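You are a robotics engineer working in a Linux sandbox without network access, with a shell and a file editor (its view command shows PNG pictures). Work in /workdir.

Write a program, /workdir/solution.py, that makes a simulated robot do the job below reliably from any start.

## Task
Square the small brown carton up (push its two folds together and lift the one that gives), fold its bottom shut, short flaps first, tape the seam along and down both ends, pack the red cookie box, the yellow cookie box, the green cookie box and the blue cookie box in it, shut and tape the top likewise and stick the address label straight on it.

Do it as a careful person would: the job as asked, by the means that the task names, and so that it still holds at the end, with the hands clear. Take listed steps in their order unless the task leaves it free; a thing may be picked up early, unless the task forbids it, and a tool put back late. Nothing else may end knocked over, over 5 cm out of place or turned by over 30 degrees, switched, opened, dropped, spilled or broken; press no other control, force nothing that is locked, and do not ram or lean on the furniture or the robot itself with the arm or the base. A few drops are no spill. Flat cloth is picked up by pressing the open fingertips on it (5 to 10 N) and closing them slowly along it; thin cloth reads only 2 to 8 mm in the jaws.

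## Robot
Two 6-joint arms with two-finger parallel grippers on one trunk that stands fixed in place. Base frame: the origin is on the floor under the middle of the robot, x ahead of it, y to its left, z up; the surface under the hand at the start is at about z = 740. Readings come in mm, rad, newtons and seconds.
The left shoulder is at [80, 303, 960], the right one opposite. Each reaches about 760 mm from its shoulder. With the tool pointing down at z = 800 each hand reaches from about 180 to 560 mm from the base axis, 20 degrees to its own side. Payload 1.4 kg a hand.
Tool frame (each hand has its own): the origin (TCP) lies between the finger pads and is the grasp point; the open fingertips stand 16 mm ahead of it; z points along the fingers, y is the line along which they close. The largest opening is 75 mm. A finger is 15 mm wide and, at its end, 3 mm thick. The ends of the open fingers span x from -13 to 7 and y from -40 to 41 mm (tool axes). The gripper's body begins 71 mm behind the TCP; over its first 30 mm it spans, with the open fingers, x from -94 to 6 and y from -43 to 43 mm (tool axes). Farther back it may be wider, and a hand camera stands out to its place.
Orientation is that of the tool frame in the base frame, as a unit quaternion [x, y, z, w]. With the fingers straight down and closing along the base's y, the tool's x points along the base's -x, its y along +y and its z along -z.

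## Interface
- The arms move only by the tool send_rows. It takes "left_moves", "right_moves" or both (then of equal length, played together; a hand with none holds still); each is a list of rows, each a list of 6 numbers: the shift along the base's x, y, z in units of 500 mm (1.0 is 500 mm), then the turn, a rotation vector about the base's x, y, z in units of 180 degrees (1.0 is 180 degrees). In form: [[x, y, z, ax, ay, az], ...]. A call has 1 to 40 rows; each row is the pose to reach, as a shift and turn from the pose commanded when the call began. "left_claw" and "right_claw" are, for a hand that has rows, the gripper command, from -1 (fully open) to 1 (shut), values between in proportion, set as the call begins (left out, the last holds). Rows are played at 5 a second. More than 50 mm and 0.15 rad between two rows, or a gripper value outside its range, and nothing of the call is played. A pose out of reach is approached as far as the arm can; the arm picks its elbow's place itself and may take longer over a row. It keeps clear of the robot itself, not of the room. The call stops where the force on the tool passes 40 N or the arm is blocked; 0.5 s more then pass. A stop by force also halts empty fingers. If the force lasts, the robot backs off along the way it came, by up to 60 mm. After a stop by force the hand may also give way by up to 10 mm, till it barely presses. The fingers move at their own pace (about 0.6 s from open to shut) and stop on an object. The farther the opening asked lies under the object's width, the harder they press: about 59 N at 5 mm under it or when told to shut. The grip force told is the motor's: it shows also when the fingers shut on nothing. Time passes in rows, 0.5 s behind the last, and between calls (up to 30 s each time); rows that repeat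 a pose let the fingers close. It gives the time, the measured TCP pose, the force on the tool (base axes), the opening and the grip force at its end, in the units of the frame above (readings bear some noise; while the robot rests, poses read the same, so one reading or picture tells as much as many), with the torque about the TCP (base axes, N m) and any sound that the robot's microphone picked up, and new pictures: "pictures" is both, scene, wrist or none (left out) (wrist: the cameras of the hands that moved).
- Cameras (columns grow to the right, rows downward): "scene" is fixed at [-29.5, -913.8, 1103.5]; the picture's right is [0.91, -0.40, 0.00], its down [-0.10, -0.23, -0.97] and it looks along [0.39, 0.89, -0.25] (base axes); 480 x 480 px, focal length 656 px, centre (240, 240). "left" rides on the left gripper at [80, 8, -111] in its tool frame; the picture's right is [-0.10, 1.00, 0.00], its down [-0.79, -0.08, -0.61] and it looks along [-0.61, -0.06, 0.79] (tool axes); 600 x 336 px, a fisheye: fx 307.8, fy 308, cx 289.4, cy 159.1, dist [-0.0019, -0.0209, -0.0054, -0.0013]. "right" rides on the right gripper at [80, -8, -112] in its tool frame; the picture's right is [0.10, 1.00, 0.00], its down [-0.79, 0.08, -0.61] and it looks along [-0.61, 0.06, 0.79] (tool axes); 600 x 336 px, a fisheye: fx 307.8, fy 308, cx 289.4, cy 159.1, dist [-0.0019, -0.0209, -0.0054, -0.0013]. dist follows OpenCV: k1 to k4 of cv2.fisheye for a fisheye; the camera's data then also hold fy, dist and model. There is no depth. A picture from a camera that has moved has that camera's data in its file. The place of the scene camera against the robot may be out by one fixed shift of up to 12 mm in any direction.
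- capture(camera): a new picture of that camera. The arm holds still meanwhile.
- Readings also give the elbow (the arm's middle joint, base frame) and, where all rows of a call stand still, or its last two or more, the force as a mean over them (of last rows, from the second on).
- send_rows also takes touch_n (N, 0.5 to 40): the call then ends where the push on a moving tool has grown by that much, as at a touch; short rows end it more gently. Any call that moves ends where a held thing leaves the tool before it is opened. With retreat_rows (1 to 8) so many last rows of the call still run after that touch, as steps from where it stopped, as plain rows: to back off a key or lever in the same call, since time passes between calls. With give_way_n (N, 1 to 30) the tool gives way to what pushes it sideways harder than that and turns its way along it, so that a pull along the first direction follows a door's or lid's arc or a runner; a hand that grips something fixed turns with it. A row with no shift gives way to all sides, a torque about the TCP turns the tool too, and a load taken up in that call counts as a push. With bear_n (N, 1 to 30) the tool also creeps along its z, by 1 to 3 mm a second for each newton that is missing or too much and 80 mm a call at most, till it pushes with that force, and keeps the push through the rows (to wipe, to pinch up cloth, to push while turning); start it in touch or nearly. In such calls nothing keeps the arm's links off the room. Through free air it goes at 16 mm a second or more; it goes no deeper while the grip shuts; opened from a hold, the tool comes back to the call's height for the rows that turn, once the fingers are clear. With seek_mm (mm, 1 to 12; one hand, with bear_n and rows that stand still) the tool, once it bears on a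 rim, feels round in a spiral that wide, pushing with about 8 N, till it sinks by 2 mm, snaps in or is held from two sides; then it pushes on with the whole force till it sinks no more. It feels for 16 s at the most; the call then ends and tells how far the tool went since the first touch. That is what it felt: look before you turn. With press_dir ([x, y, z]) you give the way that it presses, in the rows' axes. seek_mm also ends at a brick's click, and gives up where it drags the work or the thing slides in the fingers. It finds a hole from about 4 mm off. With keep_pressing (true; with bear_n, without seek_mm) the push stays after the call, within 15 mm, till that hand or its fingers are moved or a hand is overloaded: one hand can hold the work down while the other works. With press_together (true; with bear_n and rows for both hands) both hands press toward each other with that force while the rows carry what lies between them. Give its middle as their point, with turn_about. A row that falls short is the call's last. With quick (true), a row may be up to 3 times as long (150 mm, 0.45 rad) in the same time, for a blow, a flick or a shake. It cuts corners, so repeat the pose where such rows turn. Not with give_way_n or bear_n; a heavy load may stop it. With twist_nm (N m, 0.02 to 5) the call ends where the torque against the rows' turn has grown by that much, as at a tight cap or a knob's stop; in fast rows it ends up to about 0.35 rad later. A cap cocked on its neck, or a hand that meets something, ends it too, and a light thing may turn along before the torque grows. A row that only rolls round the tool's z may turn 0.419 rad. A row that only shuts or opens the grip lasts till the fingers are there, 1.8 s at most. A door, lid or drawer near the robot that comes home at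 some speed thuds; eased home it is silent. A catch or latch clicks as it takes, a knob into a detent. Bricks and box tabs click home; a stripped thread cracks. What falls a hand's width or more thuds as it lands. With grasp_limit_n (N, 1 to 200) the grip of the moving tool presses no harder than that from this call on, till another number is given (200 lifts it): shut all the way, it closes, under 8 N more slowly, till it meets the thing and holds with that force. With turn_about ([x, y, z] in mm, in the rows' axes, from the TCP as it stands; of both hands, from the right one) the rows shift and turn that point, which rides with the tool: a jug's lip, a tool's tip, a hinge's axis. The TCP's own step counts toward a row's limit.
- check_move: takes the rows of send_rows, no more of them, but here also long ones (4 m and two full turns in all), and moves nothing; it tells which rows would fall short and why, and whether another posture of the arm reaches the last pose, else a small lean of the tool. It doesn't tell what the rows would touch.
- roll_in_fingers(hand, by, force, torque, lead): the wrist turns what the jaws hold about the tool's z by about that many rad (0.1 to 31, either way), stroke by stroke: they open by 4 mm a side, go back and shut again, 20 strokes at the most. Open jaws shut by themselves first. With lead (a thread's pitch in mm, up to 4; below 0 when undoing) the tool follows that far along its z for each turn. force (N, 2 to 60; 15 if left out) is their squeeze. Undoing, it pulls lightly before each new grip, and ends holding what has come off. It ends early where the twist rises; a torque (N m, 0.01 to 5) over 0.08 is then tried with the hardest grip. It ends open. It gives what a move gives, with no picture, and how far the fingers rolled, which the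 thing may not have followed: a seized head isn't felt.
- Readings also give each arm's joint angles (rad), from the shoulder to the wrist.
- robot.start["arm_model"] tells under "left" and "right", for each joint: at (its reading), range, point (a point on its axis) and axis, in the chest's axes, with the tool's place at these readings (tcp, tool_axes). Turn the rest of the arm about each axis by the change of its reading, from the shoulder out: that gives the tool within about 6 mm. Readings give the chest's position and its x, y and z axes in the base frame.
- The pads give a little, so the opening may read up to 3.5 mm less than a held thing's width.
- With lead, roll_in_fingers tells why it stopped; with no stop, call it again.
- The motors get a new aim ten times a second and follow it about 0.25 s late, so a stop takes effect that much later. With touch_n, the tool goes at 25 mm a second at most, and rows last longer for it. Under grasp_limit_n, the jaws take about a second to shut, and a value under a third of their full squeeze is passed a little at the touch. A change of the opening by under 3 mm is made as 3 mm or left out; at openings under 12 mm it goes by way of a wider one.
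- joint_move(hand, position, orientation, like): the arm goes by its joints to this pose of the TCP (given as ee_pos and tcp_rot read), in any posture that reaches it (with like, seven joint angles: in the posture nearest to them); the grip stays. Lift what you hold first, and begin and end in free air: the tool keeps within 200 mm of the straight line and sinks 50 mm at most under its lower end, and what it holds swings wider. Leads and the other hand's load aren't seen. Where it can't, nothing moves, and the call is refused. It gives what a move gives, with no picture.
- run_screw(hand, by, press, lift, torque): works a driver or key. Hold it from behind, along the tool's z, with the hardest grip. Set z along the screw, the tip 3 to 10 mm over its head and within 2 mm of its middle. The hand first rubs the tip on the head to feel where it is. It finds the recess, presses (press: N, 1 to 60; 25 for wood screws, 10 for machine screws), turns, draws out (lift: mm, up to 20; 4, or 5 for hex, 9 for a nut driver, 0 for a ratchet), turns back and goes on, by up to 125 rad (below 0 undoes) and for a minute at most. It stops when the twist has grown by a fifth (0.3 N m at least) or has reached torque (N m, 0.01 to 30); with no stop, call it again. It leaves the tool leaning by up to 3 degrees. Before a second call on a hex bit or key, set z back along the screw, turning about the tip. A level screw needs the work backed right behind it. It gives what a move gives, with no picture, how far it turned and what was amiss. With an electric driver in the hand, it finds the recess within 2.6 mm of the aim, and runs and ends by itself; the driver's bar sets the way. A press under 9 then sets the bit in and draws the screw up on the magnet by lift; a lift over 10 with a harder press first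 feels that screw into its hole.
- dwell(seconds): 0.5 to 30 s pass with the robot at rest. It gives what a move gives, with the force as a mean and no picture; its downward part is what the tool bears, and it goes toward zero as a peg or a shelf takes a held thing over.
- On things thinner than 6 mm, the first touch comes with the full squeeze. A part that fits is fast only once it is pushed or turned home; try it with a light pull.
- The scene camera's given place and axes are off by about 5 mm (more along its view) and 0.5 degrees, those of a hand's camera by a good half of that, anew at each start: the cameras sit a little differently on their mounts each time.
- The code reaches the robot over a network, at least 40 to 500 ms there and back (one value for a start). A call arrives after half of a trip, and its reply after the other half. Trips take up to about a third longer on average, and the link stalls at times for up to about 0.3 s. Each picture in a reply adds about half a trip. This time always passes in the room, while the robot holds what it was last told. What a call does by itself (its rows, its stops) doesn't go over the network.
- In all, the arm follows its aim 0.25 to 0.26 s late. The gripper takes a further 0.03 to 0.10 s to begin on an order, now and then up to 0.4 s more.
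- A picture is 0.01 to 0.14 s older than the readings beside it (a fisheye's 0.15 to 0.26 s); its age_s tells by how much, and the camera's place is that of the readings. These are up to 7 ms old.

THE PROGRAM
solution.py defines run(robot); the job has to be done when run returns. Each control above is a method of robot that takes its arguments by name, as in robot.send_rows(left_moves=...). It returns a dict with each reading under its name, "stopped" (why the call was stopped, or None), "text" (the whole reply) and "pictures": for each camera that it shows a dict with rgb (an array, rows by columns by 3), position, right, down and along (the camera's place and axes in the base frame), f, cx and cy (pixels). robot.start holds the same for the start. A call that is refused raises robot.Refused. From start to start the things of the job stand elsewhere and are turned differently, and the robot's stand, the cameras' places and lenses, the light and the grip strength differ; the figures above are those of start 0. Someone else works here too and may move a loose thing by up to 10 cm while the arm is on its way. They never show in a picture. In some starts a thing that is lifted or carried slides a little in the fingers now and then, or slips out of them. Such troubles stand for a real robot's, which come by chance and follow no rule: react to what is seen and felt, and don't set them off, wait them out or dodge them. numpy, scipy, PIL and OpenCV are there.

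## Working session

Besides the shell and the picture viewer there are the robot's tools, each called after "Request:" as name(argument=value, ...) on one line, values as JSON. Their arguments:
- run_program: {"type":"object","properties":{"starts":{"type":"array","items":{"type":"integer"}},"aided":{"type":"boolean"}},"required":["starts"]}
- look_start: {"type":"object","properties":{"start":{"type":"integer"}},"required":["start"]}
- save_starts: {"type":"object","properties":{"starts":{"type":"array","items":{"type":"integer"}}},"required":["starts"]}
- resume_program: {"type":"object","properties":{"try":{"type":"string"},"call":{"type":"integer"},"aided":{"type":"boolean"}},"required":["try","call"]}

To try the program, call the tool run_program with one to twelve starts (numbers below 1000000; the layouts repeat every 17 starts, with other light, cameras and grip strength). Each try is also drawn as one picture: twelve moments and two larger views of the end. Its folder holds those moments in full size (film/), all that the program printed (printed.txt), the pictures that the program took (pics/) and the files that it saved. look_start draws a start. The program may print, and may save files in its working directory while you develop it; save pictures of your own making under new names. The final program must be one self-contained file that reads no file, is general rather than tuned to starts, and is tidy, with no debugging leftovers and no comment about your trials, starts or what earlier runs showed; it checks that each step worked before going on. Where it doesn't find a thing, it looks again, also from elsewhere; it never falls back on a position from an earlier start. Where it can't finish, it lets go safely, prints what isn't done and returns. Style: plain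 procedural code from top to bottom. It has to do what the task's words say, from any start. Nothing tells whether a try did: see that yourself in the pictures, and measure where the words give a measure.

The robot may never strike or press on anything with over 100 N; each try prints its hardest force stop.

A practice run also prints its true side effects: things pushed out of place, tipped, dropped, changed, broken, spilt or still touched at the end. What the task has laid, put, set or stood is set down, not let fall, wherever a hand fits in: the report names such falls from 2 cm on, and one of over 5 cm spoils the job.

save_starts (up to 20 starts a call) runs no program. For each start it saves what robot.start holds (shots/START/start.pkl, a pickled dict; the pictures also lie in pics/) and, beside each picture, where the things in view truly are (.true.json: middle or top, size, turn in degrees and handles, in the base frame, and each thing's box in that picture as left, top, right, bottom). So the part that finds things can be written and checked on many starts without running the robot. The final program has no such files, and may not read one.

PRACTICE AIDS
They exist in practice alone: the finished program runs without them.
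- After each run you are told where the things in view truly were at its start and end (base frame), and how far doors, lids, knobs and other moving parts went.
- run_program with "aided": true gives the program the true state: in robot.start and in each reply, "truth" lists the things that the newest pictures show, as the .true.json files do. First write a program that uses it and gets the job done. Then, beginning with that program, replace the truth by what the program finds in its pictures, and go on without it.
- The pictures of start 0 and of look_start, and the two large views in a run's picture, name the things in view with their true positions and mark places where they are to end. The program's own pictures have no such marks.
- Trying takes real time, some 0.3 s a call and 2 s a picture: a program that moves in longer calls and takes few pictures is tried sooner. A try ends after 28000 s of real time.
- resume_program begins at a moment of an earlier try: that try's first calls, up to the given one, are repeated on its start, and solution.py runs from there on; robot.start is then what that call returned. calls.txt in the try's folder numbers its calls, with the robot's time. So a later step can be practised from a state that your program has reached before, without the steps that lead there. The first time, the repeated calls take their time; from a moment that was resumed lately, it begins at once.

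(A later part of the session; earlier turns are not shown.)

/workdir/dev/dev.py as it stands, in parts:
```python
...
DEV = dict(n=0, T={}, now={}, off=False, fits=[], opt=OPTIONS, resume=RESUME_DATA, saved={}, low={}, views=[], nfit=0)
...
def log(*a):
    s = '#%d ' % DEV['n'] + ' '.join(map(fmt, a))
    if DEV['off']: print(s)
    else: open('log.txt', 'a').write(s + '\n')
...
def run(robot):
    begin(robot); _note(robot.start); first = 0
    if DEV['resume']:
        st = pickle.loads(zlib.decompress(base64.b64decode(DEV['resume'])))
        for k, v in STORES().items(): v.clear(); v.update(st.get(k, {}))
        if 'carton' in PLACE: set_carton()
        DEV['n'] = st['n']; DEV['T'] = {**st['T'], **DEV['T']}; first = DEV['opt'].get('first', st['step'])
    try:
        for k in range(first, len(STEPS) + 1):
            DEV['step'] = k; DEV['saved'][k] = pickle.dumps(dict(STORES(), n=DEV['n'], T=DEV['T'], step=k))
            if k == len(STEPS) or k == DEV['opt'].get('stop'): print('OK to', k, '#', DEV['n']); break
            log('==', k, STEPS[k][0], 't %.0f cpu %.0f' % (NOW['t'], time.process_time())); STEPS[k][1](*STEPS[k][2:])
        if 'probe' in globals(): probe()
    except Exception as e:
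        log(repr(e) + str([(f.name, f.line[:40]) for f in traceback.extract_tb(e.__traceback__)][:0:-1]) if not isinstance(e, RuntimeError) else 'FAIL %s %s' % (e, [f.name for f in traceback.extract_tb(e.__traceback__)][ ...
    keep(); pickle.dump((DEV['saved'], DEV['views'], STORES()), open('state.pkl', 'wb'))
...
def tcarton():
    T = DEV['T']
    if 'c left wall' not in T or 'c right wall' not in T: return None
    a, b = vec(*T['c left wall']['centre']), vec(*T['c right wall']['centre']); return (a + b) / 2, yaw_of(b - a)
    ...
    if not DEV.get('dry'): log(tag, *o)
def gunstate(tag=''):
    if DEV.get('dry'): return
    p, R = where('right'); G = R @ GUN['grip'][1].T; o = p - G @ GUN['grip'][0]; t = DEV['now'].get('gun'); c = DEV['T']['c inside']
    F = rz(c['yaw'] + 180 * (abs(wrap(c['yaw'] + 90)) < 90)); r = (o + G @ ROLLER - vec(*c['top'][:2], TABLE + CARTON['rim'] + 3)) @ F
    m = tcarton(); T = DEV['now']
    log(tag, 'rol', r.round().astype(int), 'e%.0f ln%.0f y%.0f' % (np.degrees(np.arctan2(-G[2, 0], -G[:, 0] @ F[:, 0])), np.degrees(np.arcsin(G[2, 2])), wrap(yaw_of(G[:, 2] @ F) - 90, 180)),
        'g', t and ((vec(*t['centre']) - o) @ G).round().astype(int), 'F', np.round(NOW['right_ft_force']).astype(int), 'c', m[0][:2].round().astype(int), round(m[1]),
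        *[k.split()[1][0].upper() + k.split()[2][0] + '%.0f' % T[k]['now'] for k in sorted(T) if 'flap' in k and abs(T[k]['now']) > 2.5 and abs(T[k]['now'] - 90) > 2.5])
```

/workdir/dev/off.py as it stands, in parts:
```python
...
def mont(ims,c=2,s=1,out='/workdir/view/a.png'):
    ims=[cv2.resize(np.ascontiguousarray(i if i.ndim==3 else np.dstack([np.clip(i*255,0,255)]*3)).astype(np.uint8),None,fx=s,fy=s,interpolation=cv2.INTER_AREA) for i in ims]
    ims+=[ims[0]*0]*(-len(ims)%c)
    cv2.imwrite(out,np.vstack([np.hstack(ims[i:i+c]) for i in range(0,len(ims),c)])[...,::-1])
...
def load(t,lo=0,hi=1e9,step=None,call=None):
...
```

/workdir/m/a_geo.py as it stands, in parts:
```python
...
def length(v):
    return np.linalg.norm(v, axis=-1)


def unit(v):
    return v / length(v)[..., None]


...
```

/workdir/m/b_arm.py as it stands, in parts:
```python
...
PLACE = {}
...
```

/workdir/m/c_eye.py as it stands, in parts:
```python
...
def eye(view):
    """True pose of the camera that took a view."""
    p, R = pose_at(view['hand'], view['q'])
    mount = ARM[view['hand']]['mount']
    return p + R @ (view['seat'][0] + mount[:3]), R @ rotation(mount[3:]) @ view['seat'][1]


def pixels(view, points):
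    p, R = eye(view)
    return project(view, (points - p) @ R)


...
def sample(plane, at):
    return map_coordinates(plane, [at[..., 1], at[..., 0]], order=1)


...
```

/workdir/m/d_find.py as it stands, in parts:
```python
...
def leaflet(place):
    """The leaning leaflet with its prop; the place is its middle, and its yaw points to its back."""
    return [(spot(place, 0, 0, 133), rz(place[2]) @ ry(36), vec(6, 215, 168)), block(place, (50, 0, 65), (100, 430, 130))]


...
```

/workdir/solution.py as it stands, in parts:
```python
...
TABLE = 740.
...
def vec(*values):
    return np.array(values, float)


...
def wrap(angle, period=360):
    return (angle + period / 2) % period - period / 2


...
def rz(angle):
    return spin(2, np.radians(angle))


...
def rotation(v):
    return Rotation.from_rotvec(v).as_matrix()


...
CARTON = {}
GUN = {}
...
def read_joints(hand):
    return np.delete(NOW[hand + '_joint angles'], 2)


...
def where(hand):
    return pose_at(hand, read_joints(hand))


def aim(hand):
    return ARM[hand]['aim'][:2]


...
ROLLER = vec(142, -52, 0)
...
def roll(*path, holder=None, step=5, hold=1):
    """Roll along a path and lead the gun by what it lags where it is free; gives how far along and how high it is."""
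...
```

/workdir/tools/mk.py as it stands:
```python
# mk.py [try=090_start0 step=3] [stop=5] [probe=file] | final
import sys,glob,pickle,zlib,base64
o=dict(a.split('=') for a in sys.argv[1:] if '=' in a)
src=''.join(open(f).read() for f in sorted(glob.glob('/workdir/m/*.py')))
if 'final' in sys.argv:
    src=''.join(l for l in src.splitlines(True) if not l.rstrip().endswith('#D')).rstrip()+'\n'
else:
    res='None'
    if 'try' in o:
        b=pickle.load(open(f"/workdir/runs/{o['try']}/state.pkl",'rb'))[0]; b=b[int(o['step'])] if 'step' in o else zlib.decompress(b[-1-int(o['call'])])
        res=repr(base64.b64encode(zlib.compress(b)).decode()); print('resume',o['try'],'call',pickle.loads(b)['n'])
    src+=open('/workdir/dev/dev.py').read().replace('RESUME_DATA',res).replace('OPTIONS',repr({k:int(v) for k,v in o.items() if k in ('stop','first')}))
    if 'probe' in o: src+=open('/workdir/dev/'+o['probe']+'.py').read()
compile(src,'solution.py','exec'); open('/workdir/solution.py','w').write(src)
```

View /workdir/view/a.png

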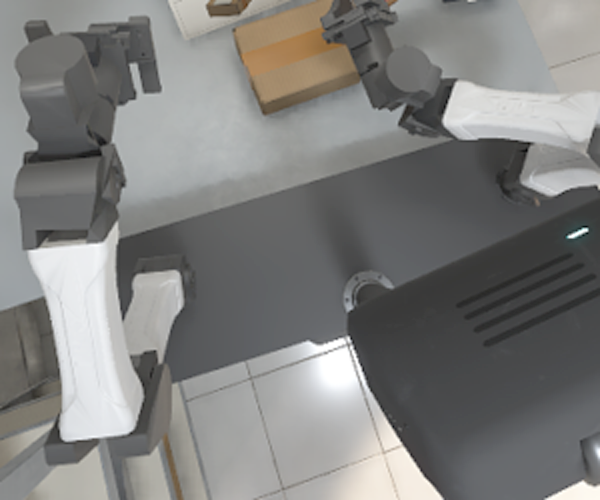

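```bash
cd /workdir; cat m/d_find.py m/f_cookie.py m/j_pack.py
```

```text
# ---------------------------------------------------------------- finding the things

COOKIES = ('red', 'yellow', 'green', 'blue')
SURE = .42


def flat_carton(place):
    """Boxes of the flat carton; the place is its middle, and its yaw points to the fold that gives."""
    boxes = [block(place, (u, 0, z), size) for u, z, size in (
        (-75, 1.5, (194, 250, 3)), (75, 9.7, (194, 250, 3)), (-75, 3, (200, 100, 6)), (75, 8.2, (200, 100, 6)))]
    return boxes + [(spot(place, u, 0, z), rz(place[2]) @ ry(-2), vec(72, 122, 1.5)) for u, z in ((-100, 7.1), (100, 4.1))]


def leaflet(place):
    """The leaning leaflet with its prop; the place is its middle, and its yaw points to its back."""
    return [(spot(place, 0, 0, 133), rz(place[2]) @ ry(36), vec(6, 215, 168)), block(place, (50, 0, 65), (100, 430, 130))]


def blocks(*parts):
    return lambda place: [block(place, centre, size) for centre, size in parts]


def red_of_gun(place):
    hub = [(spot(place, 35, 8, 55), rz(place[2] + yaw), vec(36.5, 15.1, 1)) for yaw in range(0, 180, 45)]
    return hub + [block(place, (-91, -18, 29), (124, 22, 26))]


# How each thing looks: a pattern of patches to locate it, the colour and shape to fit, its other parts, its bulk.
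KINDS = {
    'flat': dict(pattern=[('brown', 8, 2, 0, 0, 350, 250)] + [('brown', 8, -.2, 195 * s, 0, 30, 250) for s in (1, -1)]
                 + [('brown', 8, -.2, 0, 145 * s, 350, 30) for s in (1, -1)],
                 colour='brown', shape=flat_carton, rest=blocks(), bulk=blocks(((0, 0, 6), (350, 250, 12)))),
    'gun': dict(pattern=[('red', 35, 2, -91, -18, 120, 20), ('red', 56, 2, 35, 8, 52, 52), ('red', 35, -.3, -175, -18, 20, 20)]
                + [('brown', 56, .3, 35 + u, 8 + n, 14, 14) for u, n in ((46, 0), (-46, 0), (0, 46), (0, -46))],
                colour='red', shape=red_of_gun, rest=blocks(((28, 8, 27), (124, 90, 53))),
                bulk=blocks(((-88, -18, 22), (132, 26, 44)), ((30, 8, 29), (122, 112, 58)), ((118, -35, 29), (72, 60, 58)))),
    'label': dict(pattern=[('pale', 75, 3, 0, 0, 112, 74), ('pale', 75, -1, 71, 0, 22, 110)]
                  + [('pale', 75, -1, 14, 49 * s, 88, 16) for s in (1, -1)] + [('grey', 75, 1, 26, 0, 116, 116)],
                  colour='pale', shape=blocks(((0, 0, 75), (114, 76, .2))), rest=blocks(),
                  bulk=blocks(((26, 0, 37), (118, 120, 75)), ((0, 0, 75), (114, 76, 2)))),
    'leaflet': dict(pattern=[('brown', z, w, u, n, 30, b) for z, u, row in ((190, 41, (155, 50, -55, -160)), (115, -13, (155, 50, -55)),
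                                                                          (40, -68, (102, -104)))
                             for middle in row for w, n, b in ((1, middle, 50), (-.4, middle - 55, 16), (-.4, middle + 55, 16))],
                    bulk=leaflet),
    **{name: dict(pattern=[('grey', 38, 1.5, 0, 0, 44, 26)] + [(name, 38, 1, u, n, 10, 14) for u in (-28, 28) for n in (-18, 18)]
                  + [('brown', 38, .4, 39 * s, 0, 4, 48) for s in (1, -1)]
                  + [(name, 38, -.4, 0, 34 * s, 60, 8) for s in (1, -1)],
                  colour=name, shape=blocks(((0, 0, 19), (70, 54, 38))),
                  rest=blocks(((38.6, 0, 19), (7, 54, 38)), ((-38.6, 0, 19), (7, 54, 38))),
                  bulk=blocks(((0, 0, 19), (84, 54, 38)))) for name in COOKIES},
}


def put(name, place):
    PLACE[name] = vec(place[0], place[1], wrap(place[2]))
    SOLID[name] = KINDS[name]['bulk'](place)


def around(name):
    """Boxes of all other things."""
    return [box for other in set(SOLID) - {name, 'table', 'unknown', 'wall'} for box in SOLID[other]]


def confirm(name, views, place, sure=SURE):
    """Fit a thing to the views from about this place and note where it is; False if it does not show."""
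    kind = {'spread': (10, 10, 10), 'searches': (22, 12, 6, 4), **KINDS[name]}
    share = 1
    if 'shape' in kind:
        place, share = fit(views, kind['colour'], kind['shape'], np.r_[place, 0][:len(kind['spread'])], vec(*kind['spread']),
                           lambda x: kind['rest'](x) + around(name), kind['searches'])
    log(name, place, share, miss(name, place))  #D
    if share > sure:
        put(name, place)
    return share > sure


def find(name, views, centre, radius, yaws=range(0, 360, 5)):
    place, score = locate(views, KINDS[name]['pattern'], centre, radius, yaws)
    if score < .45 - .25 * (name == 'carton'): log('weak', name, place, score)  #D
    return score > KINDS[name].get('least', .2) and confirm(name, views, place)


def calibrate(views, place):
    """Find the joint offsets and camera mounts with which all views agree on the flat carton."""
    def shape(x):
        for hand, part in zip(HANDS, x[3:].reshape(2, -1)):
            q = solve(hand, vec(350, 300 * SIDE[hand], 850), DOWN)
            base = frames(hand, q)[-1][0] - frames(hand, q + part[:6])[-1][0] + part[12:]
            ARM[hand].update(offset=part[:6].copy(), mount=part[6:12].copy(), base=base)
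        return flat_carton(x)

    per_arm = np.r_[np.radians([.7, .7, .7, 2.5, 2.5, 2.5]), 2, 2, 2, np.radians([.3, .3, .3]), 2.5, 2.5, 2.5]
    x, share = fit(views, 'brown', shape, np.r_[place, np.zeros(30)], np.r_[30, 30, 8, per_arm, per_arm],
                   lambda x: SOLID['trunk'], (45, 25, 12, 6, 4))
    shape(x)
    for hand in HANDS:
        ARM[hand]['aim'] = where(hand) + (0,)
    return x[:3], share


def right_way_round(views, place):
    """The flat carton's place or its half turn, whichever has the dark slots between the upper flaps."""
    def slot_light(place):
        points = np.array([[spot(place, u, s * n, 10) for u in range(-33, -16, 2)] for s in (1, -1) for n in range(58, 118, 6)])
        lines = np.concatenate([sample(view['light'], at)[sample(view['open'], at).min(1) > .99]
                                for view in views for at in [pixels(view, points)]])
        return (lines.min(1) - lines.max(1)).sum() / (len(lines) + 1)

    return min((place, place + (0, 0, 180)), key=slot_light)


def sweep(hand):
    """Views of this hand's side of the table from high up."""
    views = []
    for swing, reach, yaw in ((25, 270, 95), (25, 270, 25), (-5, 260, -5), (-5, 400, -5), (-35, 400, -35), (-45, 280, -45)):
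        travel(hand, (shoulder(hand) + heading(SIDE[hand] * swing) * reach + Z * 5, ori(SIDE[hand] * yaw)), jaw=75, hold=1)
        views.append(look(hand))
    return views


def table_views(hands):
    views = []
    for hand in hands:
        for other in set(hands) - {hand}:
            make_way(other)
        for x, y in ((300, 430), (520, 350), (520, 80), (330, 120)):
            views += look_from(hand, vec(x, y * SIDE[hand], TABLE), vec(-100, 0, 330))
    return views


def near_views(target, hands):
    """Yields a growing list of views that the nearest of these hands takes of a point."""
    hand, *others = sorted(hands, key=lambda hand: length(target - shoulder(hand)))
    for other in others:
        make_way(other)
    views = []
    for turn in (0, 60, -60):
        views += look_from(hand, target, heading(yaw_of(shoulder(hand) - target) + turn) * 130 + Z * 300)
        if views:
            yield views


def sight(name, yaws=range(0, 360, 5), hands=HANDS):
    """Look at a thing again with a free hand: from near by, from elsewhere and at last all over the table."""
    hands = [hand for hand in hands if not ARM[hand]['holds']]
    for lost in (False, True):
        place = locate(table_views(hands), KINDS[name]['pattern'], (400, 50), 640, yaws)[0] if lost else PLACE[name]
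        target = spot(place, up=KINDS[name].get('top', 0) * .6)
        if any(find(name, views, target, 150, yaws) for views in near_views(target, hands)):
            return PLACE[name]
    raise RuntimeError(f'the {name} was not found')


def survey():
    """Look the table over, calibrate both arms on the flat carton and note where everything lies."""
    SOLID['unknown'] = [block((0, 0, 0), (0, 0, 45), (3000, 3000, 90))]
    SOLID['unknown'] += [leaflet((*heading(yaw)[:2] * 620, yaw))[0] for yaw in (-20, 15, 50)]
    SOLID['wall'] = [block((0, 0, 0), (0, 800 * s, 500), (3000, 400, 1000)) for s in (1, -1)]
    views = []
    for hand in reversed(HANDS):
        make_way(OTHER[hand])
        views += sweep(hand)
    place, score = locate(views, KINDS['flat']['pattern'], (400, 100), 320, range(0, 180, 4))
    if score < .3:
        raise RuntimeError('the flat carton was not found')
    middle = spot(place)
    for hand in HANDS:
        qs = np.concatenate([viewpoints(hand, middle, middle + heading(yaw) * 150 + Z * 290, 70)[0] for yaw in range(0, 360, 72)])
        chosen = [read_joints(hand)]
        for _ in range(9):
            chosen.append(qs[length((qs[:, None] - chosen) * (1, 1, 1, 1, 1, .5)).min(1).argmax()])
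        for q in sorted(chosen[1:], key=lambda q: q[5]):
            if route(hand, joints(hand, aim(hand)), q, 75, 20):
                travel(hand, pose_at(hand, q), hold=1)
                views.append(look(hand))
        make_way(hand)
    place, share = calibrate(views, right_way_round(views, calibrate(views, place)[0]))
    log('cal', place, share, miss('flat', place))  #D
    for h in HANDS: log(h, np.degrees(ARM[h]['offset']), ARM[h]['base'], ARM[h]['mount'][:3], np.degrees(ARM[h]['mount'][3:]))  #D
    put('flat', place)
    for name in ('leaflet', 'gun', 'label') + COOKIES:
        PLACE[name] = place
        yaws = PLACE['leaflet'][2] + np.arange(-85, 86, 5) if name == 'label' else range(0, 360, 5)
        if not find(name, views, (400, 50), 640, yaws):
            sight(name, yaws)
    del SOLID['unknown']
    mark_table()


def mark_table():
    """Note the part of the table that may be used: it runs along the leaflet and reaches as far as the things lie."""
    boxes = [box for name in PLACE for box in SOLID[name]]
    near, right, _ = ((mark_points(boxes, edge_marks(boxes))[0] - spot(PLACE['leaflet'])) @ rz(PLACE['leaflet'][2])).min(0)
    ROOM['top'] = block(PLACE['leaflet'], (near / 2, right + 520, 0), (-near, 1040, 2000))
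    GUN['home'] = PLACE['gun']


def on_table(place):
    return -box_distance(spot(place), ROOM['top'])


# ---------------------------------------------------------------- moving cookie boxes about

PACK_PITCH = -8


def cookie_pose(place, turn, pitch, roll=0):
    return tip(spot(place, up=22 + abs(roll) / 7), ori(place[2] + turn, pitch, roll))


def cookie_grips(hand, name, place, pitches=(PACK_PITCH, 5, 18, 30, 40, 46, 51), rolls=(0, 8, -8), spare=4):
    """The (turn, pitch, roll) with which a hand can take a cookie box at this place, plain ones first."""
    for style in [(turn, pitch, roll) for roll in rolls for pitch in pitches for turn in (0, 180)]:
        pose = cookie_pose(place, *style)
        if fits(hand, (pose, above(pose, 45)), 75, (name, 'arm'), spare + 1, spare):
            yield style


def take_cookie(hand, name, style, goal):
    """Grasp a cookie box and carry it to a pose; False if it has moved, did not come along or slipped out."""
    travel(hand, above(cookie_pose(PLACE[name], *style), 45), jaw=75, hold=1)
    if confirm(name, [look(hand)], PLACE[name]):
        pose = cookie_pose(PLACE[name], *style)
        if not fits(hand, [pose], 75, (name, 'arm'), 0, 0):
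            return False
        go(hand, above(pose, 30), pose, step=15, hold=1)
        del SOLID[name]
        with suppress(Slipped):
            if 46 < grip(hand, 0, 15) < 58:
                go(hand, above(pose, 50), step=20)
                log('took', name, style, opening(hand), truth(name))  #D
                ARM[hand]['load'] = np.array([(*(vec(u, n, -2) @ ori(0, style[1]) + 16 * Z), 22) for u in (-26, 0, 26) for n in (-11, 11)])
                travel(hand, goal)
                if opening(hand) > 46:
                    return True
        grip(hand, 75)
        drop_load(hand)
        shift(hand, Z * max(0, TABLE + 100 - aim(hand)[0][2]))
        PLACE[name] = vec(*aim(hand)[0][:2], 0)
    sight(name)
    return False


def drop_load(hand):
    ARM[hand]['load'] = np.zeros((0, 4))


def free_places(name):
    """Places on the table with room for a cookie box, those near the left hand first."""
    places = np.random.default_rng(0).uniform((200, -250, 0), (720, 535, 180), (4000, 3))
    centres = np.c_[places[:, :2], np.full(len(places), TABLE + 10)]
    places = places[np.min([box_distance(centres, box) for box in around(name)], 0) > 66]
    return sorted((place for place in places if on_table(place) > 20), key=lambda place: length(place[:2] - (410, 430)))


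def carry_plans(name, wishes):
    """Ways to carry a cookie box, as (hand, grip, new place, pose there), for each (hand, test of a place) in turn."""
    for hand, wanted in wishes:
        styles = list(cookie_grips(hand, name, PLACE[name]))
        for place in filter(wanted, free_places(name) if styles else []):
            for style in styles[:4]:
                for end in cookie_grips(hand, name, place, style[1:2], (0,), 7):
                    yield hand, style, place, cookie_pose(place, *end)


def cookie_room(name, place):
    rim = np.array([spot(place, u, n, 8) for u in (-42, -14, 14, 42) for n in (-27, 0, 27)])
    return min(box_distance(rim, box).min() for box in around(name))


def draw_plans(name):
    """Ways to draw a cookie box over the table with shut fingers on its top, as (hand, first pose, step)."""
    def merit(step):
        gripped = any(any(cookie_grips(hand, name, place + step, spare=8)) for hand in HANDS)
        return 200 * gripped + 2 * min(cookie_room(name, place + step), 30) - length((place + step)[:2] - (410, 300))

    place = PLACE[name]
    steps = [step for far in (35, 55, 80, 110) for step in heading(np.arange(0, 360, 20)) * far if on_table(place + step) > 0
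             and min(cookie_room(name, place + step * s) for s in (.25, .5, .75, 1)) > min(8, cookie_room(name, place) - 1)]
    for step in sorted(steps, key=merit, reverse=True):
        for slant, off in ((0, 0), (20, 0), (32, 0), (-15, 0), (39, 0), (39, -15), (-15, 15), (-30, 15)):
            for hand, side in ((hand, side) for hand in HANDS for side in (1, -1)):
                out = yaw_of(spot(place) - shoulder(hand))
                pose = tip(spot(place, up=38) + heading(out) * off, ori(out + 90 * side, 0, -slant * side))
                if fits(hand, [(pose[0] + by + Z * up, pose[1]) for by in (0, step) for up in (0, 35)], 0, (name, 'arm')):
                    yield hand, pose, step


def draw_cookie(name):
    """Draw a cookie box that no hand can grasp to a better place."""
    plan = next(draw_plans(name), None)
    if plan is None:
        raise RuntimeError(f'the {name} cookie box is out of reach')
    hand, pose, step = plan
    log('draw', name, PLACE[name], hand, step, np.degrees(joints(hand, pose)))  #D
    free_hand(hand)
    travel(hand, above(pose, 35), jaw=0, hold=1)
    way = [leaning(hand, (pose[0] + step * s + 4 * Z, pose[1]), 4, unit(step) * (s > 0)) for s in np.linspace(0, 1, 5)]
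    go(hand, way[0], step=10, hold=1)
    go(hand, *way, step=8, hold=2)
    go(hand, (pose[0] + step + 45 * Z, pose[1]))
    put(name, PLACE[name] + step)
    sight(name)


def free_hand(hand):
    if ARM[hand]['holds']:
        leave_flap(hand)
    make_way(OTHER[hand])


def packing_grips(name, place, spare):
    return cookie_grips('left', name, place, (PACK_PITCH,), spare=spare)


def packable(name, place, spare):
    return any(packing_grips(name, place, spare))


def rearrange(name, good):
    """Carry a cookie box, if need be from one hand to the other, until good(place, margin) holds."""
    def handy(place):
        return any(cookie_grips('left', name, place, rolls=(0,), spare=8))

    for _ in range(9):
        if good(PLACE[name], 0):
            return
        wishes = [('left', lambda place: good(place, 12) and packable(name, place, 7)), ('left', lambda place: good(place, 12))]
        plan = next(carry_plans(name, wishes + [(hand, handy) for hand in HANDS if not handy(PLACE[name])]), None)
        if plan is None:
            draw_cookie(name)
            continue
        hand, style, place, pose = plan
        log('carry', name, PLACE[name], hand, style, place)  #D
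        free_hand(hand)
        if take_cookie(hand, name, style, above(pose, 45)):
            with suppress(Slipped):
                go(hand, above(pose, 1), step=12, hold=1)
            grip(hand, 75)
            drop_load(hand)
            put(name, place)
            go(hand, above(pose, 45), hold=1)
            if not confirm(name, [look(hand)], place):
                sight(name)
    raise RuntimeError(f'the {name} cookie box could not be moved to a good place')


def make_room(zone):
    """Move the cookie boxes out of these boxes, to where the left hand gets at them."""
    def good(place, margin):
        return (min(box_distance(spot(place, u), box) for box in zone for u in (-18, 18)) > 27 + margin
                and place[1] > 180 + 8 * margin and any(cookie_grips('left', name, place)))

    for name in sorted(COOKIES, key=lambda name: -PLACE[name][1]):
        rearrange(name, good)


# ---------------------------------------------------------------- turning the carton over and packing it

# Fingertips along, across and above the carton's middle, and the hand's roll, on the way down to a near or far corner.
WAYS_IN = {NEAR: ((28, 0, 219, 14), (42, -11, 140, 2), (50, -18, 90, 0), (52, -21, 60, 0), (53, -22, 32, 0)),
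           FAR: ((28, 8, 219, 14), (42, 24, 140, 15), (50, 35, 90, 17), (52, 40, 62, 17), (53, 41, 42, 17))}
TURNING_PLACE = vec(425, 0, -90)
PACKING_PLACE = vec(362, 88, -124)


def squeezing(place, height, turn, half, force=0):
    """Both hands' shut fingers nearly level against the end walls, rolled by turn."""
    poses = {}
    for hand in HANDS:
        inward = heading(place[2]) * SIDE[hand]
        z = unit(inward + .22 * heading(place[2] + 90) - .19 * Z)
        point = spot(place, up=height) - inward * half
        R = rotation(-SIDE[hand] * z * np.radians(turn)) @ axes(z, -Z)
        poses[hand] = pushing(hand, tip(point, R), (point, force * inward))
    return poses


def turn_over():
    """Squeeze the carton between both hands, roll it over in the air and stand it on its taped bottom."""
    place, end = sight_carton('right'), TURNING_PLACE
    for hand, pose in squeezing(place, 105, 105, 135).items():
        travel(hand, pose, jaw=0)
    move(squeezing(place, 105, 105, 108), step=6, hold=1)
    move(squeezing(place, 105, 105, 105, 8), step=1, hold=3)
    state('squeezed')  #D
    move(squeezing(end, 163, 105, 105, 8), step=12, hold=1)
    state('lifted')  #D
    if length(behind(where('left'), -16)[0] - behind(where('right'), -16)[0]) < 190:
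        raise RuntimeError('the carton slid from between the hands')
    move(*[squeezing(end, 163, turn, 105, 8) for turn in range(75, -76, -30)], step=12, turn=5, hold=1)
    state('rolled')  #D
    move(squeezing(end, 70, -75, 105, 8), step=8, hold=2)
    state('down')  #D
    move(squeezing(end, 70, -75, 108), squeezing(end, 88, -75, 124), step=4)
    CARTON.update(rim=101, folds=[0, 0, 0, 0])
    set_carton(end)
    for hand in HANDS:
        make_way(hand)


def packing_poses(end, row):
    """The way down into the corner between two walls; the camera passes over the flap at that end."""
    place = felt_place('right')
    return [tip(spot(place, along if end == RIGHT else -along, across, up), rz(place[2]) @ rx(roll) @ ori(180 - end, PACK_PITCH))
            for along, across, up, roll in WAYS_IN[row]]


def put_in(name, end, row):
    """Take a cookie box, lower it into a corner of the carton and let go; False if it got lost on the way."""
    if not take_cookie('left', name, next(packing_grips(name, PLACE[name], 4)), packing_poses(end, row)[0]):
        return False
    poses = packing_poses(end, row)
    with suppress(Slipped):
        go('left', *poses[1:], step=14, turn=4, hold=2)
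    log(name, truth(name)); state('in')  #D
    grip('left', 61)
    drop_load('left')
    go('left', *[pose for pose in poses[:0:-1] if pose[0][2] > aim('left')[0][2]], poses[0], step=14, turn=4, hold=1)
    log(name, truth(name), locate([look('left')], KINDS[name]['pattern'], poses[-1][0], 32, PLACE['carton'][2] + vec(-10, 0, 10))[1]); state('out')  #D
    return True


def pack():
    """Draw the carton to where the left hand reaches both its ends, and put the cookie boxes in."""
    corners = [(LEFT, NEAR), (LEFT, FAR), (RIGHT, NEAR), (RIGHT, FAR)]
    for _ in range(20):
        name = max((name for name in COOKIES if name in SOLID), key=lambda name: packable(name, PLACE[name], 4))
        if not ARM['right']['holds']:
            make_way('left')
            sight_carton('right')
            hold_flap('right', FAR, 50)
            drag_carton('right', PACKING_PLACE)
            sight_carton('left')
        elif not packable(name, PLACE[name], 4):
            rearrange(name, lambda place, margin: packable(name, place, 4 + margin / 4))
        elif put_in(name, *corners[0]):
            del corners[0]
            if not corners:
                return
    raise RuntimeError(f'the {name} cookie box could not be packed')
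```

```bash
cd /workdir; python3 -c "
import cv2
im=cv2.imread('runs/126_start10/film.png'); print(im.shape)
cv2.imwrite('view/a.png',cv2.resize(im,None,fx=.6,fy=.6,interpolation=cv2.INTER_AREA))"; cat m/h_flaps.py
```

```text
(1000, 1280, 3)
# ---------------------------------------------------------------- folding the flaps

# Where along its hinge a flap is pinched, at what slant and at what radius.
PINCHES = {LEFT: (20, 35, 54), FAR: (-95, 72, 57)}


def set_carton(place=None, **folds):
    """Note where the carton stands now and how far the named flaps are folded."""
    for k, name in enumerate(('right', 'far', 'left', 'near')):
        CARTON['folds'][k] = folds.get(name, CARTON['folds'][k])

    def shape(place):
        return standing_carton(place, CARTON['folds'], *place[3:])

    top = CARTON['rim'] + 75 * (min(CARTON['folds']) < 45)
    pattern = [('brown', z, weight, *patch) for s in (1, -1)
               for z, weight, out, width in ((8, 1, 0, 6), (top / 2, 1, 0, 6), (top - 8, 1, 0, 6), (0, -1, 18, 20), (top, -1, 18, 20))
               for patch in (((100 + out) * s, 0, width, 140), (0, (75 + out) * s, 190, width))]
    KINDS['carton'] = dict(pattern=pattern, top=top, colour='brown', shape=shape, rest=blocks(), bulk=shape,
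                           spread=(10, 10, 6, 3), searches=(32, 18, 10, 7), least=.12)
    put('carton', PLACE['carton'] if place is None else place)


def sight_carton(hand):
    return sight('carton', PLACE['carton'][2] + np.arange(-48, 49, 4), [hand])


def felt_place(hand):
    """Where the carton stands, by how far the hand that holds it has given way."""
    (p, R), (aimed_p, aimed_R) = where(hand), aim(hand)
    turn = np.degrees(rotvec(R @ aimed_R.T)[2])
    return vec(*(p + rz(turn) @ (spot(PLACE['carton']) - aimed_p))[:2], PLACE['carton'][2] + turn)


def holding(hand, side, place, fold=0):
    along, slant, radius = PINCHES[side]
    return pinch(hand, hinge_of(place, side, along), place[2] + side, fold, slant, radius)


def hold_flap(hand, side, width):
    """Pinch an upright flap."""
    pose = holding(hand, side, PLACE['carton'])
    travel(hand, above(behind(pose, 25), 35), jaw=width)
    go(hand, pose, step=15, hold=1)
    if not .4 < grip(hand, 0) < 10:
        raise RuntimeError('the fingers missed a flap')
    state('holds')  #D


def drag_carton(hand, goal):
    """Slide the carton to a place by the flap that this hand holds, leading the hand by what it lags."""
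    place, (p, R) = PLACE['carton'], where(hand)
    seat = (p - spot(place)) @ rz(place[2])
    upright = rz(-felt_place(hand)[2]) @ aim(hand)[1]

    def pose(at):
        return spot(at, *seat), rz(at[2]) @ upright

    lead = np.zeros(3)
    for _ in range(4):
        go(hand, above(pose(goal + lead), 4), step=15, turn=4, hold=2)
        set_carton(goal + lead)
        lag = goal - felt_place(hand)
        state(lag)  #D
        if length(lag * (1, 1, 3)) < 5:
            break
        lead = np.clip(lead + lag, (-25, -25, -8), (25, 25, 8))
    set_carton(goal - lag)
    go(hand, pose(goal - lag), hold=1)


def leave_flap(hand):
    grip(hand, 14)
    go(hand, above(behind(aim(hand), 55), 5), step=20)


def fold_flap(hand, side, along, yaw, pitch, roll, torque, beyond=()):
    """Push a flap flat with the pad of the outer finger while the other hand holds the carton.

    With angles beyond, the flap is bent on into the carton and let go, so that it stays down.
    """
    holder = OTHER[hand]

    def poses(fold, radius, push=0, off=0, width=75):
        place = felt_place(holder)
        point = flap_point(hinge_of(place, side, along), place[2] + side, fold, radius, 3 + off)
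        steep = np.interp(fold, (90, 150), (1, .55))
        R = ori(place[2] + yaw, pitch * steep, roll * steep)
        force = rz(place[2] + side) @ ry(8 - fold) @ X * -push / radius
        # The far flap leans out of the left one's way, and swings back while the near one passes the fingers on it.
        far = -7 if side == LEFT else np.interp(fold, (28, 46, 66, 84), (58, 49, 49, 57))
        hold = aim(holder) if side == RIGHT else holding(holder, FAR, PLACE['carton'], far)
        return {hand: pushing(hand, tip(point + np.sign(roll) * width / 2 * R[:, 1], R), (point, force)),
                holder: pushing(holder, hold, (point, force * (-1, -1, 0)), (hold[0], -2.5 * Z))}

    def felt_finger():
        place, (p, R) = felt_place(holder), where(hand)
        out, _, up = (p + R @ vec(0, -37.5 * np.sign(roll), 16) - hinge_of(place, side)) @ rz(place[2] + side)
        log('   r', np.hypot(out, up), place)  #D
        return yaw_of((up - 2.5, -out - 3)), np.hypot(out, up)

    travel(hand, above(poses(0, 48, off=22)[hand], 50), jaw=75)
    move(poses(0, 48, off=12), step=20, hold=1)
    fold, least = 10, torque
    for tries in range(14):
        move(poses(fold, np.interp(fold, (10, 50, 90), (50, 55, 48)), torque), step=6, hold=1)
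        felt, radius = felt_finger()
        state((fold, round(felt), round(torque)))  #D
        if radius < 27:
            move(poses(0, 30, off=15), poses(0, 52, off=12), step=12, hold=1)
            fold = 10
        elif felt > 85 - 2 * (tries - 5) * (fold == 90 and tries > 5):
            break
        else:
            torque, fold = np.clip(torque + 4 * (fold - felt), least, 500), round(np.clip(felt + 19, 20, 90))
    else:
        raise RuntimeError('a flap did not fold')
    if beyond:
        for width in (45, 15):
            move(poses(92, 48, 190, width=width), jaws={hand: width}, step=8, hold=1)
        move(*[poses(fold, 46, 210, width=15) for fold in beyond], step=8, hold=12)
        state('over')  #D
        move(*[poses(fold, 48, width=15) for fold in (125, 105, 85)], step=15)
        go(hand, above(aim(hand), 90))
        state('left it')  #D


def lid_pose(place, along, press, roll, width, pitch):
    """The left fingers on the two long flaps; with a roll, the one on the far flap is higher."""
    R = ori(place[2], pitch, roll)
    point = spot(place, along, -28, CARTON['rim'] + 4) + R[:, 1] * width / 2
    return leaning('left', tip(point, R), press)


def fold_shut():
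    """Fold the short flaps and then the long ones, which the left hand keeps down."""
    sight_carton('left')
    hold_flap('left', LEFT, 60)
    leave_flap('right')
    goal, beyond = ((412, -18, -90), (110, 130, 150)) if CARTON['rim'] > 150 else ((415, -15, -86), (110, 133))
    for _ in range(2):
        make_way('right')
        drag_carton('left', vec(*goal))
        if length((sight_carton('right') - goal) * (1, .5, 4)) < 12:
            break
    state('dragged')  #D
    fold_flap('right', RIGHT, -22, 90, 15, 25, 190, beyond)
    set_carton(right=75)
    hold_flap('right', FAR, 40)
    leave_flap('left')
    fold_flap('left', LEFT, 22, 90, 15, -25, 190, beyond)
    set_carton(left=75)
    place = felt_place('right')
    press = leaning('left', tip(spot(place, 0, -25, CARTON['rim'] - 2), ori(place[2] + 90, 28)), 2)
    travel('left', above(press, 60), jaw=75)
    go('left', press, step=12, hold=1)
    state('pressed')  #D
    for fold in (25, 58):
        pose = holding('right', FAR, PLACE['carton'], fold)
        go('right', pushing('right', pose, (pose[0], -2 * Z)), step=10, hold=1)
        state(fold)  #D
    set_carton(right=88, left=88, far=58)
    go('left', above(press, 85))
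    fold_flap('left', NEAR, -45, 0, 24, 35, 290)
    place = felt_place('right')
    leave_flap('right')
    state('right off')  #D
    for along, press, roll, width, pitch in ((-50, 10, 12, 70, 26), (-58, 13, 5, 62, 32), (-66, 14, 0, 56, 39)):
        go('left', lid_pose(place, along, press, roll, width, pitch), jaw=width, step=6, turn=4, hold=1)
        state(roll)  #D
    set_carton(place, right=90, far=90, left=90, near=90)
    views = look_from('right', spot(place, 30, 0, CARTON['rim']), vec(-50, -170, 190))
    if length(where('left')[0] - aim('left')[0]) > 22 or not views or not confirm('carton', views, place, .6):
        raise RuntimeError('the flaps do not lie flat')
```

View /workdir/view/a.png

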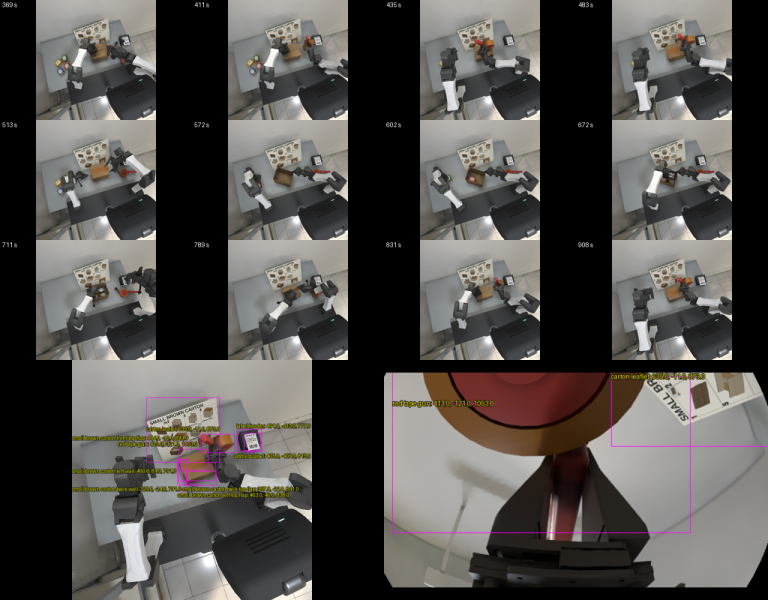

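```bash
cd /workdir; cat > /tmp/a.py <<'E'
exec(open('/workdir/dev/off.py').read())
best=[]
for t in ('124_start1','124_start3','124_start6','120_start9'):
    V=load(t,0,400,step=1)
    c,R,h=leaflet(PLACE['leaflet'])[0]
    u,w=np.meshgrid(np.arange(215,-215,-.4),np.arange(168,-168,-.4))
    P=c+u[...,None]*R[:,1]+w[...,None]*R[:,2]
    for v in V:
        e=eye(v)[0]; tgt=c+R[:,1]*(-20)+R[:,2]*(-30); at=pixels(v,tgt[None]+np.array([[0,0,0],[0,80,0],[0,-80,0]]))
        if sample(v['open'],at).min()>.9:
            s=abs(unit(e-tgt)@R[:,0])/length(e-tgt)**2
            if len(best)<2 or s>best[-1][0]:
                best=sorted(best+[(s,cv2.remap(v['rgb'],pixels(v,P).astype(np.float32),None,cv2.INTER_CUBIC))],key=lambda b:-b[0])[:2]
mont([b[1] for b in best[:1]],1,1)
E
tools/o
```

```text
(no output)
```

View /workdir/view/a.png

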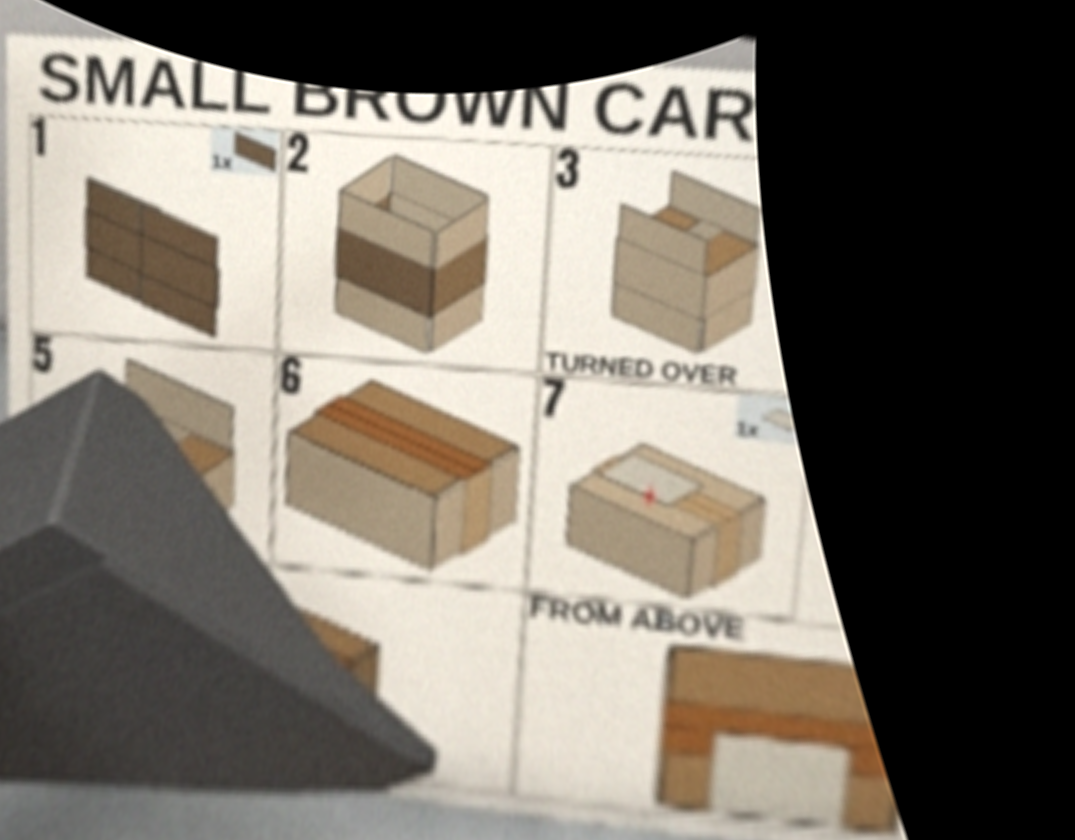

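```bash
cd /workdir; python3 - <<'E'
s=open('dev/dev.py').read()
a=s.index("def gunstate")
s=s[:a]+'''def gunstate(tag=''):
    if DEV.get('dry') or 'c inside' not in DEV['T']: return
    p, R = where('right'); G = R @ GUN['grip'][1].T; o = p - G @ GUN['grip'][0]; t = DEV['T']['gun']; c = DEV['T']['c inside']
    m = tcarton(); T = DEV['now']
    F = rz(m[1] + 180 * (abs(wrap(m[1] + 90)) < 90)); top = vec(*m[0][:2], TABLE + CARTON['rim'] + 3); r = (o + G @ ROLLER - top) @ F
    d = vec(*t['handles'][0]) - t['centre']; e = np.degrees(np.arctan2(d[2], length(d[:2]))) + 10.95
    e0 = np.degrees(np.arctan2(-G[2, 0], -G[:, 0] @ F[:, 0]))
    tr = (t['centre'] + G @ rz(e - e0) @ ROLLER - top + 2 * Z) @ F if 0 else (t['centre'] + rotation(-F[:, 1] * np.radians(e - e0)) @ G @ ROLLER - top + 2 * Z) @ F
    log(tag, 'rol', r.round().astype(int), 'true', tr.round().astype(int), 'e%.0f t%s' % (e, t['tilt']), 'c', m[0][:2].round().astype(int), round(m[1]),
        *[k.split()[1][0].upper() + k.split()[2][0] + '%.0f' % T[k]['now'] for k in sorted(T) if 'flap' in k and abs(T[k]['now']) > 2.5 and abs(T[k]['now'] - 90) > 2.5])
'''
open('dev/dev.py','w').write(s)
E
cat > dev/p.py <<'E'
def probe():
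    lid=(aim('left'),14)
    for depth,e in ((-60,78),(-60,81),(-54,78)):
        for along in (-145,-130): roll((along,depth,e,0,0))
        roll((-120,depth,e,0,0),holder=lid)
        for push in (0,1.5,3,4.5,4.5):
            roll((-114.5,depth,e,push,0),holder=lid,hold=2)
        log(np.degrees(read_joints('right')).round())
E
python3 tools/mk.py try=125_start10 call=415 stop=12 probe=p; sed -i "s/        if 'carton' in PLACE: set_carton()\$/        CARTON['rim'] = 101; set_carton()/" solution.py
```

```text
resume 125_start10 call 415
```

Request:
resume_program(try="125_start10", call=415, aided=true)

```text
start 10: the program ran to its end; ended at 869 s after 48 calls; force stops 0; side effects: post carton back top is still touched; post carton front top is still touched; tape gun is still touched; picture: runs/127_start10/film.png
truly, at the start (base frame, mm): small brown carton middle [260.0, 84.0, 741.0], turned -86.0 degrees; red cookie box middle [291.0, 331.0, 759.0], turned -126.0 degrees; small brown carton inside top [216.0, 81.0, 818.0], turned -86.0 degrees; yellow cookie box middle [413.0, 270.0, 759.0], turned 12.0 degrees; green cookie box middle [478.0, 423.0, 759.0], turned 8.0 degrees; blue cookie box middle [320.0, 503.0, 759.0], turned -155.0 degrees; address label middle [465.0, -407.0, 815.0], turned -97.0 degrees; small brown carton back wall middle [271.0, -65.0, 750.0], turned to 178.0 degrees (shut 90.0, open 0.0); small brown carton left wall middle [259.0, 110.0, 748.0], turned to 2.0 degrees (shut 90.0, open 0.0); small brown carton back top flap middle [359.0, -59.0, 750.0], turned to 0.0 degrees (shut 90.0, open 0.0); small brown carton back bottom flap middle [183.0, -71.0, 750.0], turned to 0.0 degrees (shut 90.0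, open 0.0); small brown carton front top flap middle [348.0, 91.0, 741.0], turned to 0.0 degrees (shut 90.0, open 0.0); small brown carton left top flap middle [343.0, 116.0, 748.0], turned to 0.0 degrees (shut 90.0, open 0.0); small brown carton front bottom flap middle [173.0, 78.0, 741.0], turned to 0.0 degrees (shut 90.0, open 0.0); small brown carton left bottom flap middle [174.0, 103.0, 748.0], turned to 0.0 degrees (shut 90.0, open 0.0); red tape gun middle [339.0, -252.0, 769.0], turned 4.0 degrees
truly, at the end (base frame, mm): small brown carton middle [481.0, -10.0, 791.0], turned -87.0 degrees; address label middle [465.0, -407.0, 815.0], turned -97.0 degrees; small brown carton left top flap middle [403.0, 47.0, 838.0], turned to 90.0 degrees (shut 90.0, open 0.0); red tape gun middle [414.0, -151.0, 946.0], turned -79.0 degrees; small brown carton left wall middle [399.0, 85.0, 791.0], turned to 88.1 degrees (shut 90.0, open 0.0); small brown carton front top flap middle [443.0, -12.0, 843.0], turned to 87.6 degrees (shut 90.0, open 0.0); small brown carton back top flap middle [367.0, -21.0, 841.0], turned to 90.3 degrees (shut 90.0, open 0.0); small brown carton back wall middle [329.0, -24.0, 791.0], turned to 91.9 degrees (shut 90.0, open 0.0); small brown carton right top flap middle [408.0, -80.0, 838.0], turned to 90.0 degrees (shut 90.0, open 0.0); small brown carton right wall middle [411.0, -118.0, 791.0], turned to 88.1 degrees (shut 90.0, open 0.0); carton leaflet middle [635.0, -11.0, 873.0], turned -84.0 degrees; label feeder middle [491.0, -410.0, 777.0], turned -97.0 degrees
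truly, parts that move: small brown carton back wall turns from 90 (shut) to 0 (open) degrees: 178 at the start, 91.9 to 178 on the way, 91.9 at the end; small brown carton left wall turns from 90 (shut) to 0 (open) degrees: 2 at the start, 2 to 88.1 on the way, 88.1 at the end; small brown carton back top flap turns from 90 (shut) to 0 (open) degrees: 0 at the start, 0 to 90.3 on the way, 90.3 at the end; small brown carton back bottom flap turns from 90 (shut) to 0 (open) degrees: 0 at the start, 0 to 0 on the way, 0 at the end; small brown carton front top flap turns from 90 (shut) to 0 (open) degrees: 0 at the start, 0 to 87.6 on the way, 87.6 at the end; small brown carton left top flap turns from 90 (shut) to 0 (open) degrees: 0 at the start, 0 to 90 on the way, 90 at the end; small brown carton front bottom flap turns from 90 (shut) to 0 (open) degrees: 0 at the start, 0 to 0 on the way, 0 at the end; small brown carton left bottom flap turns from 90 (shut) to 0 (open) degrees: 0 at the start, 0 to 0 on the way, 0 at the end
OK to 12 # 415
```

```bash
cd /workdir; grep -v seat runs/127_start10/log.txt | cut -c1-110
```

```text
#417 (-145, -60, 78, 0, 0) rol [-145 -1 -58] true [-146 -3 -48] e78 t92 c [405 -17] -87 Ft87
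#419 (-130, -60, 78, 0, 0) rol [-129 -1 -59] true [-130 -3 -50] e78 t92 c [405 -17] -87 Ft87
#421 (-120, -60, 78, 0, 0) rol [-121 -1 -60] true [-122 -2 -50] e78 t92 c [405 -17] -87 Ft87
#423 (-114.5, -60, 78, 0, 0) rol [-114 -1 -60] true [-115 -3 -50] e78 t92 c [405 -17] -87 Ft87
#425 (-114.5, -60, 78, 1.5, 0) rol [-111 -1 -59] true [-114 -3 -50] e78 t92 c [405 -17] -87 Ft87
#427 (-114.5, -60, 78, 3, 0) rol [-110 0 -62] true [-112 -2 -52] e78 t92 c [405 -17] -87 Ft87
#428 !  heard: rip
#429 (-114.5, -60, 78, 4.5, 0) rol [-109 0 -62] true [-112 -2 -53] e78 t91 c [405 -17] -87 Ft87
#431 (-114.5, -60, 78, 4.5, 0) rol [-108 1 -61] true [-113 -2 -53] e77 t91 c [405 -17] -87 Ft87
#431 [44. 9. 157. -81. 130. -13.]
#433 (-145, -60, 81, 0, 0) rol [-146 -3 -56] true [-144 -4 -45] e81 t92 c [405 -17] -87 Ft87
#435 (-130, -60, 81, 0, 0) rol [-131 0 -64] true [-132 -2 -55] e80 t91 c [405 -17] -87 Ft87
#437 (-120, -60, 81, 0, 0) rol [-118 -3 -58] true [-118 -5 -48] e81 t92 c [405 -17] -87 Ft87
#439 (-114.5, -60, 81, 0, 0) rol [-115 -2 -59] true [-118 -3 -50] e80 t92 c [405 -17] -87 Ft87
#441 (-114.5, -60, 81, 1.5, 0) rol [-110 -1 -60] true [-115 -3 -52] e81 t92 c [405 -16] -87 Ft87
#443 (-114.5, -60, 81, 3, 0) rol [-109 0 -62] true [-114 -2 -53] e80 t92 c [405 -16] -87 Ft87
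#445 (-114.5, -60, 81, 4.5, 0) rol [-109 0 -61] true [-112 -1 -52] e81 t91 c [405 -16] -87
#447 (-114.5, -60, 81, 4.5, 0) rol [-109 1 -61] true [-112 -1 -52] e81 t91 c [405 -16] -87
#447 [42. 8. 159. -81. 128. -10.]
#449 (-145, -54, 78, 0, 0) rol [-144 -7 -47] true [-145 -7 -38] e78 t93 c [405 -16] -87
#451 (-130, -54, 78, 0, 0) rol [-131 -2 -53] true [-133 -3 -44] e78 t93 c [405 -16] -87
#453 (-120, -54, 78, 0, 0) rol [-122 -2 -55] true [-124 -4 -45] e78 t93 c [405 -16] -87
#455 (-114.5, -54, 78, 0, 0) rol [-114 -1 -53] true [-115 -4 -44] e78 t93 c [405 -16] -87
#456 !  heard: snap, rip
#457 (-114.5, -54, 78, 1.5, 0) rol [-110 -1 -53] true [-113 -3 -44] e78 t93 c [405 -16] -87
#459 (-114.5, -54, 78, 3, 0) rol [-110 0 -55] true [-112 -2 -47] e78 t92 c [405 -16] -87
#461 (-114.5, -54, 78, 4.5, 0) rol [-109 2 -57] true [-113 0 -49] e78 t92 c [405 -16] -87
#463 (-114.5, -54, 78, 4.5, 0) rol [-109 0 -54] true [-114 -1 -46] e78 t92 c [405 -16] -87
#463 [43. 7. 158. -80. 129. -13.]
```

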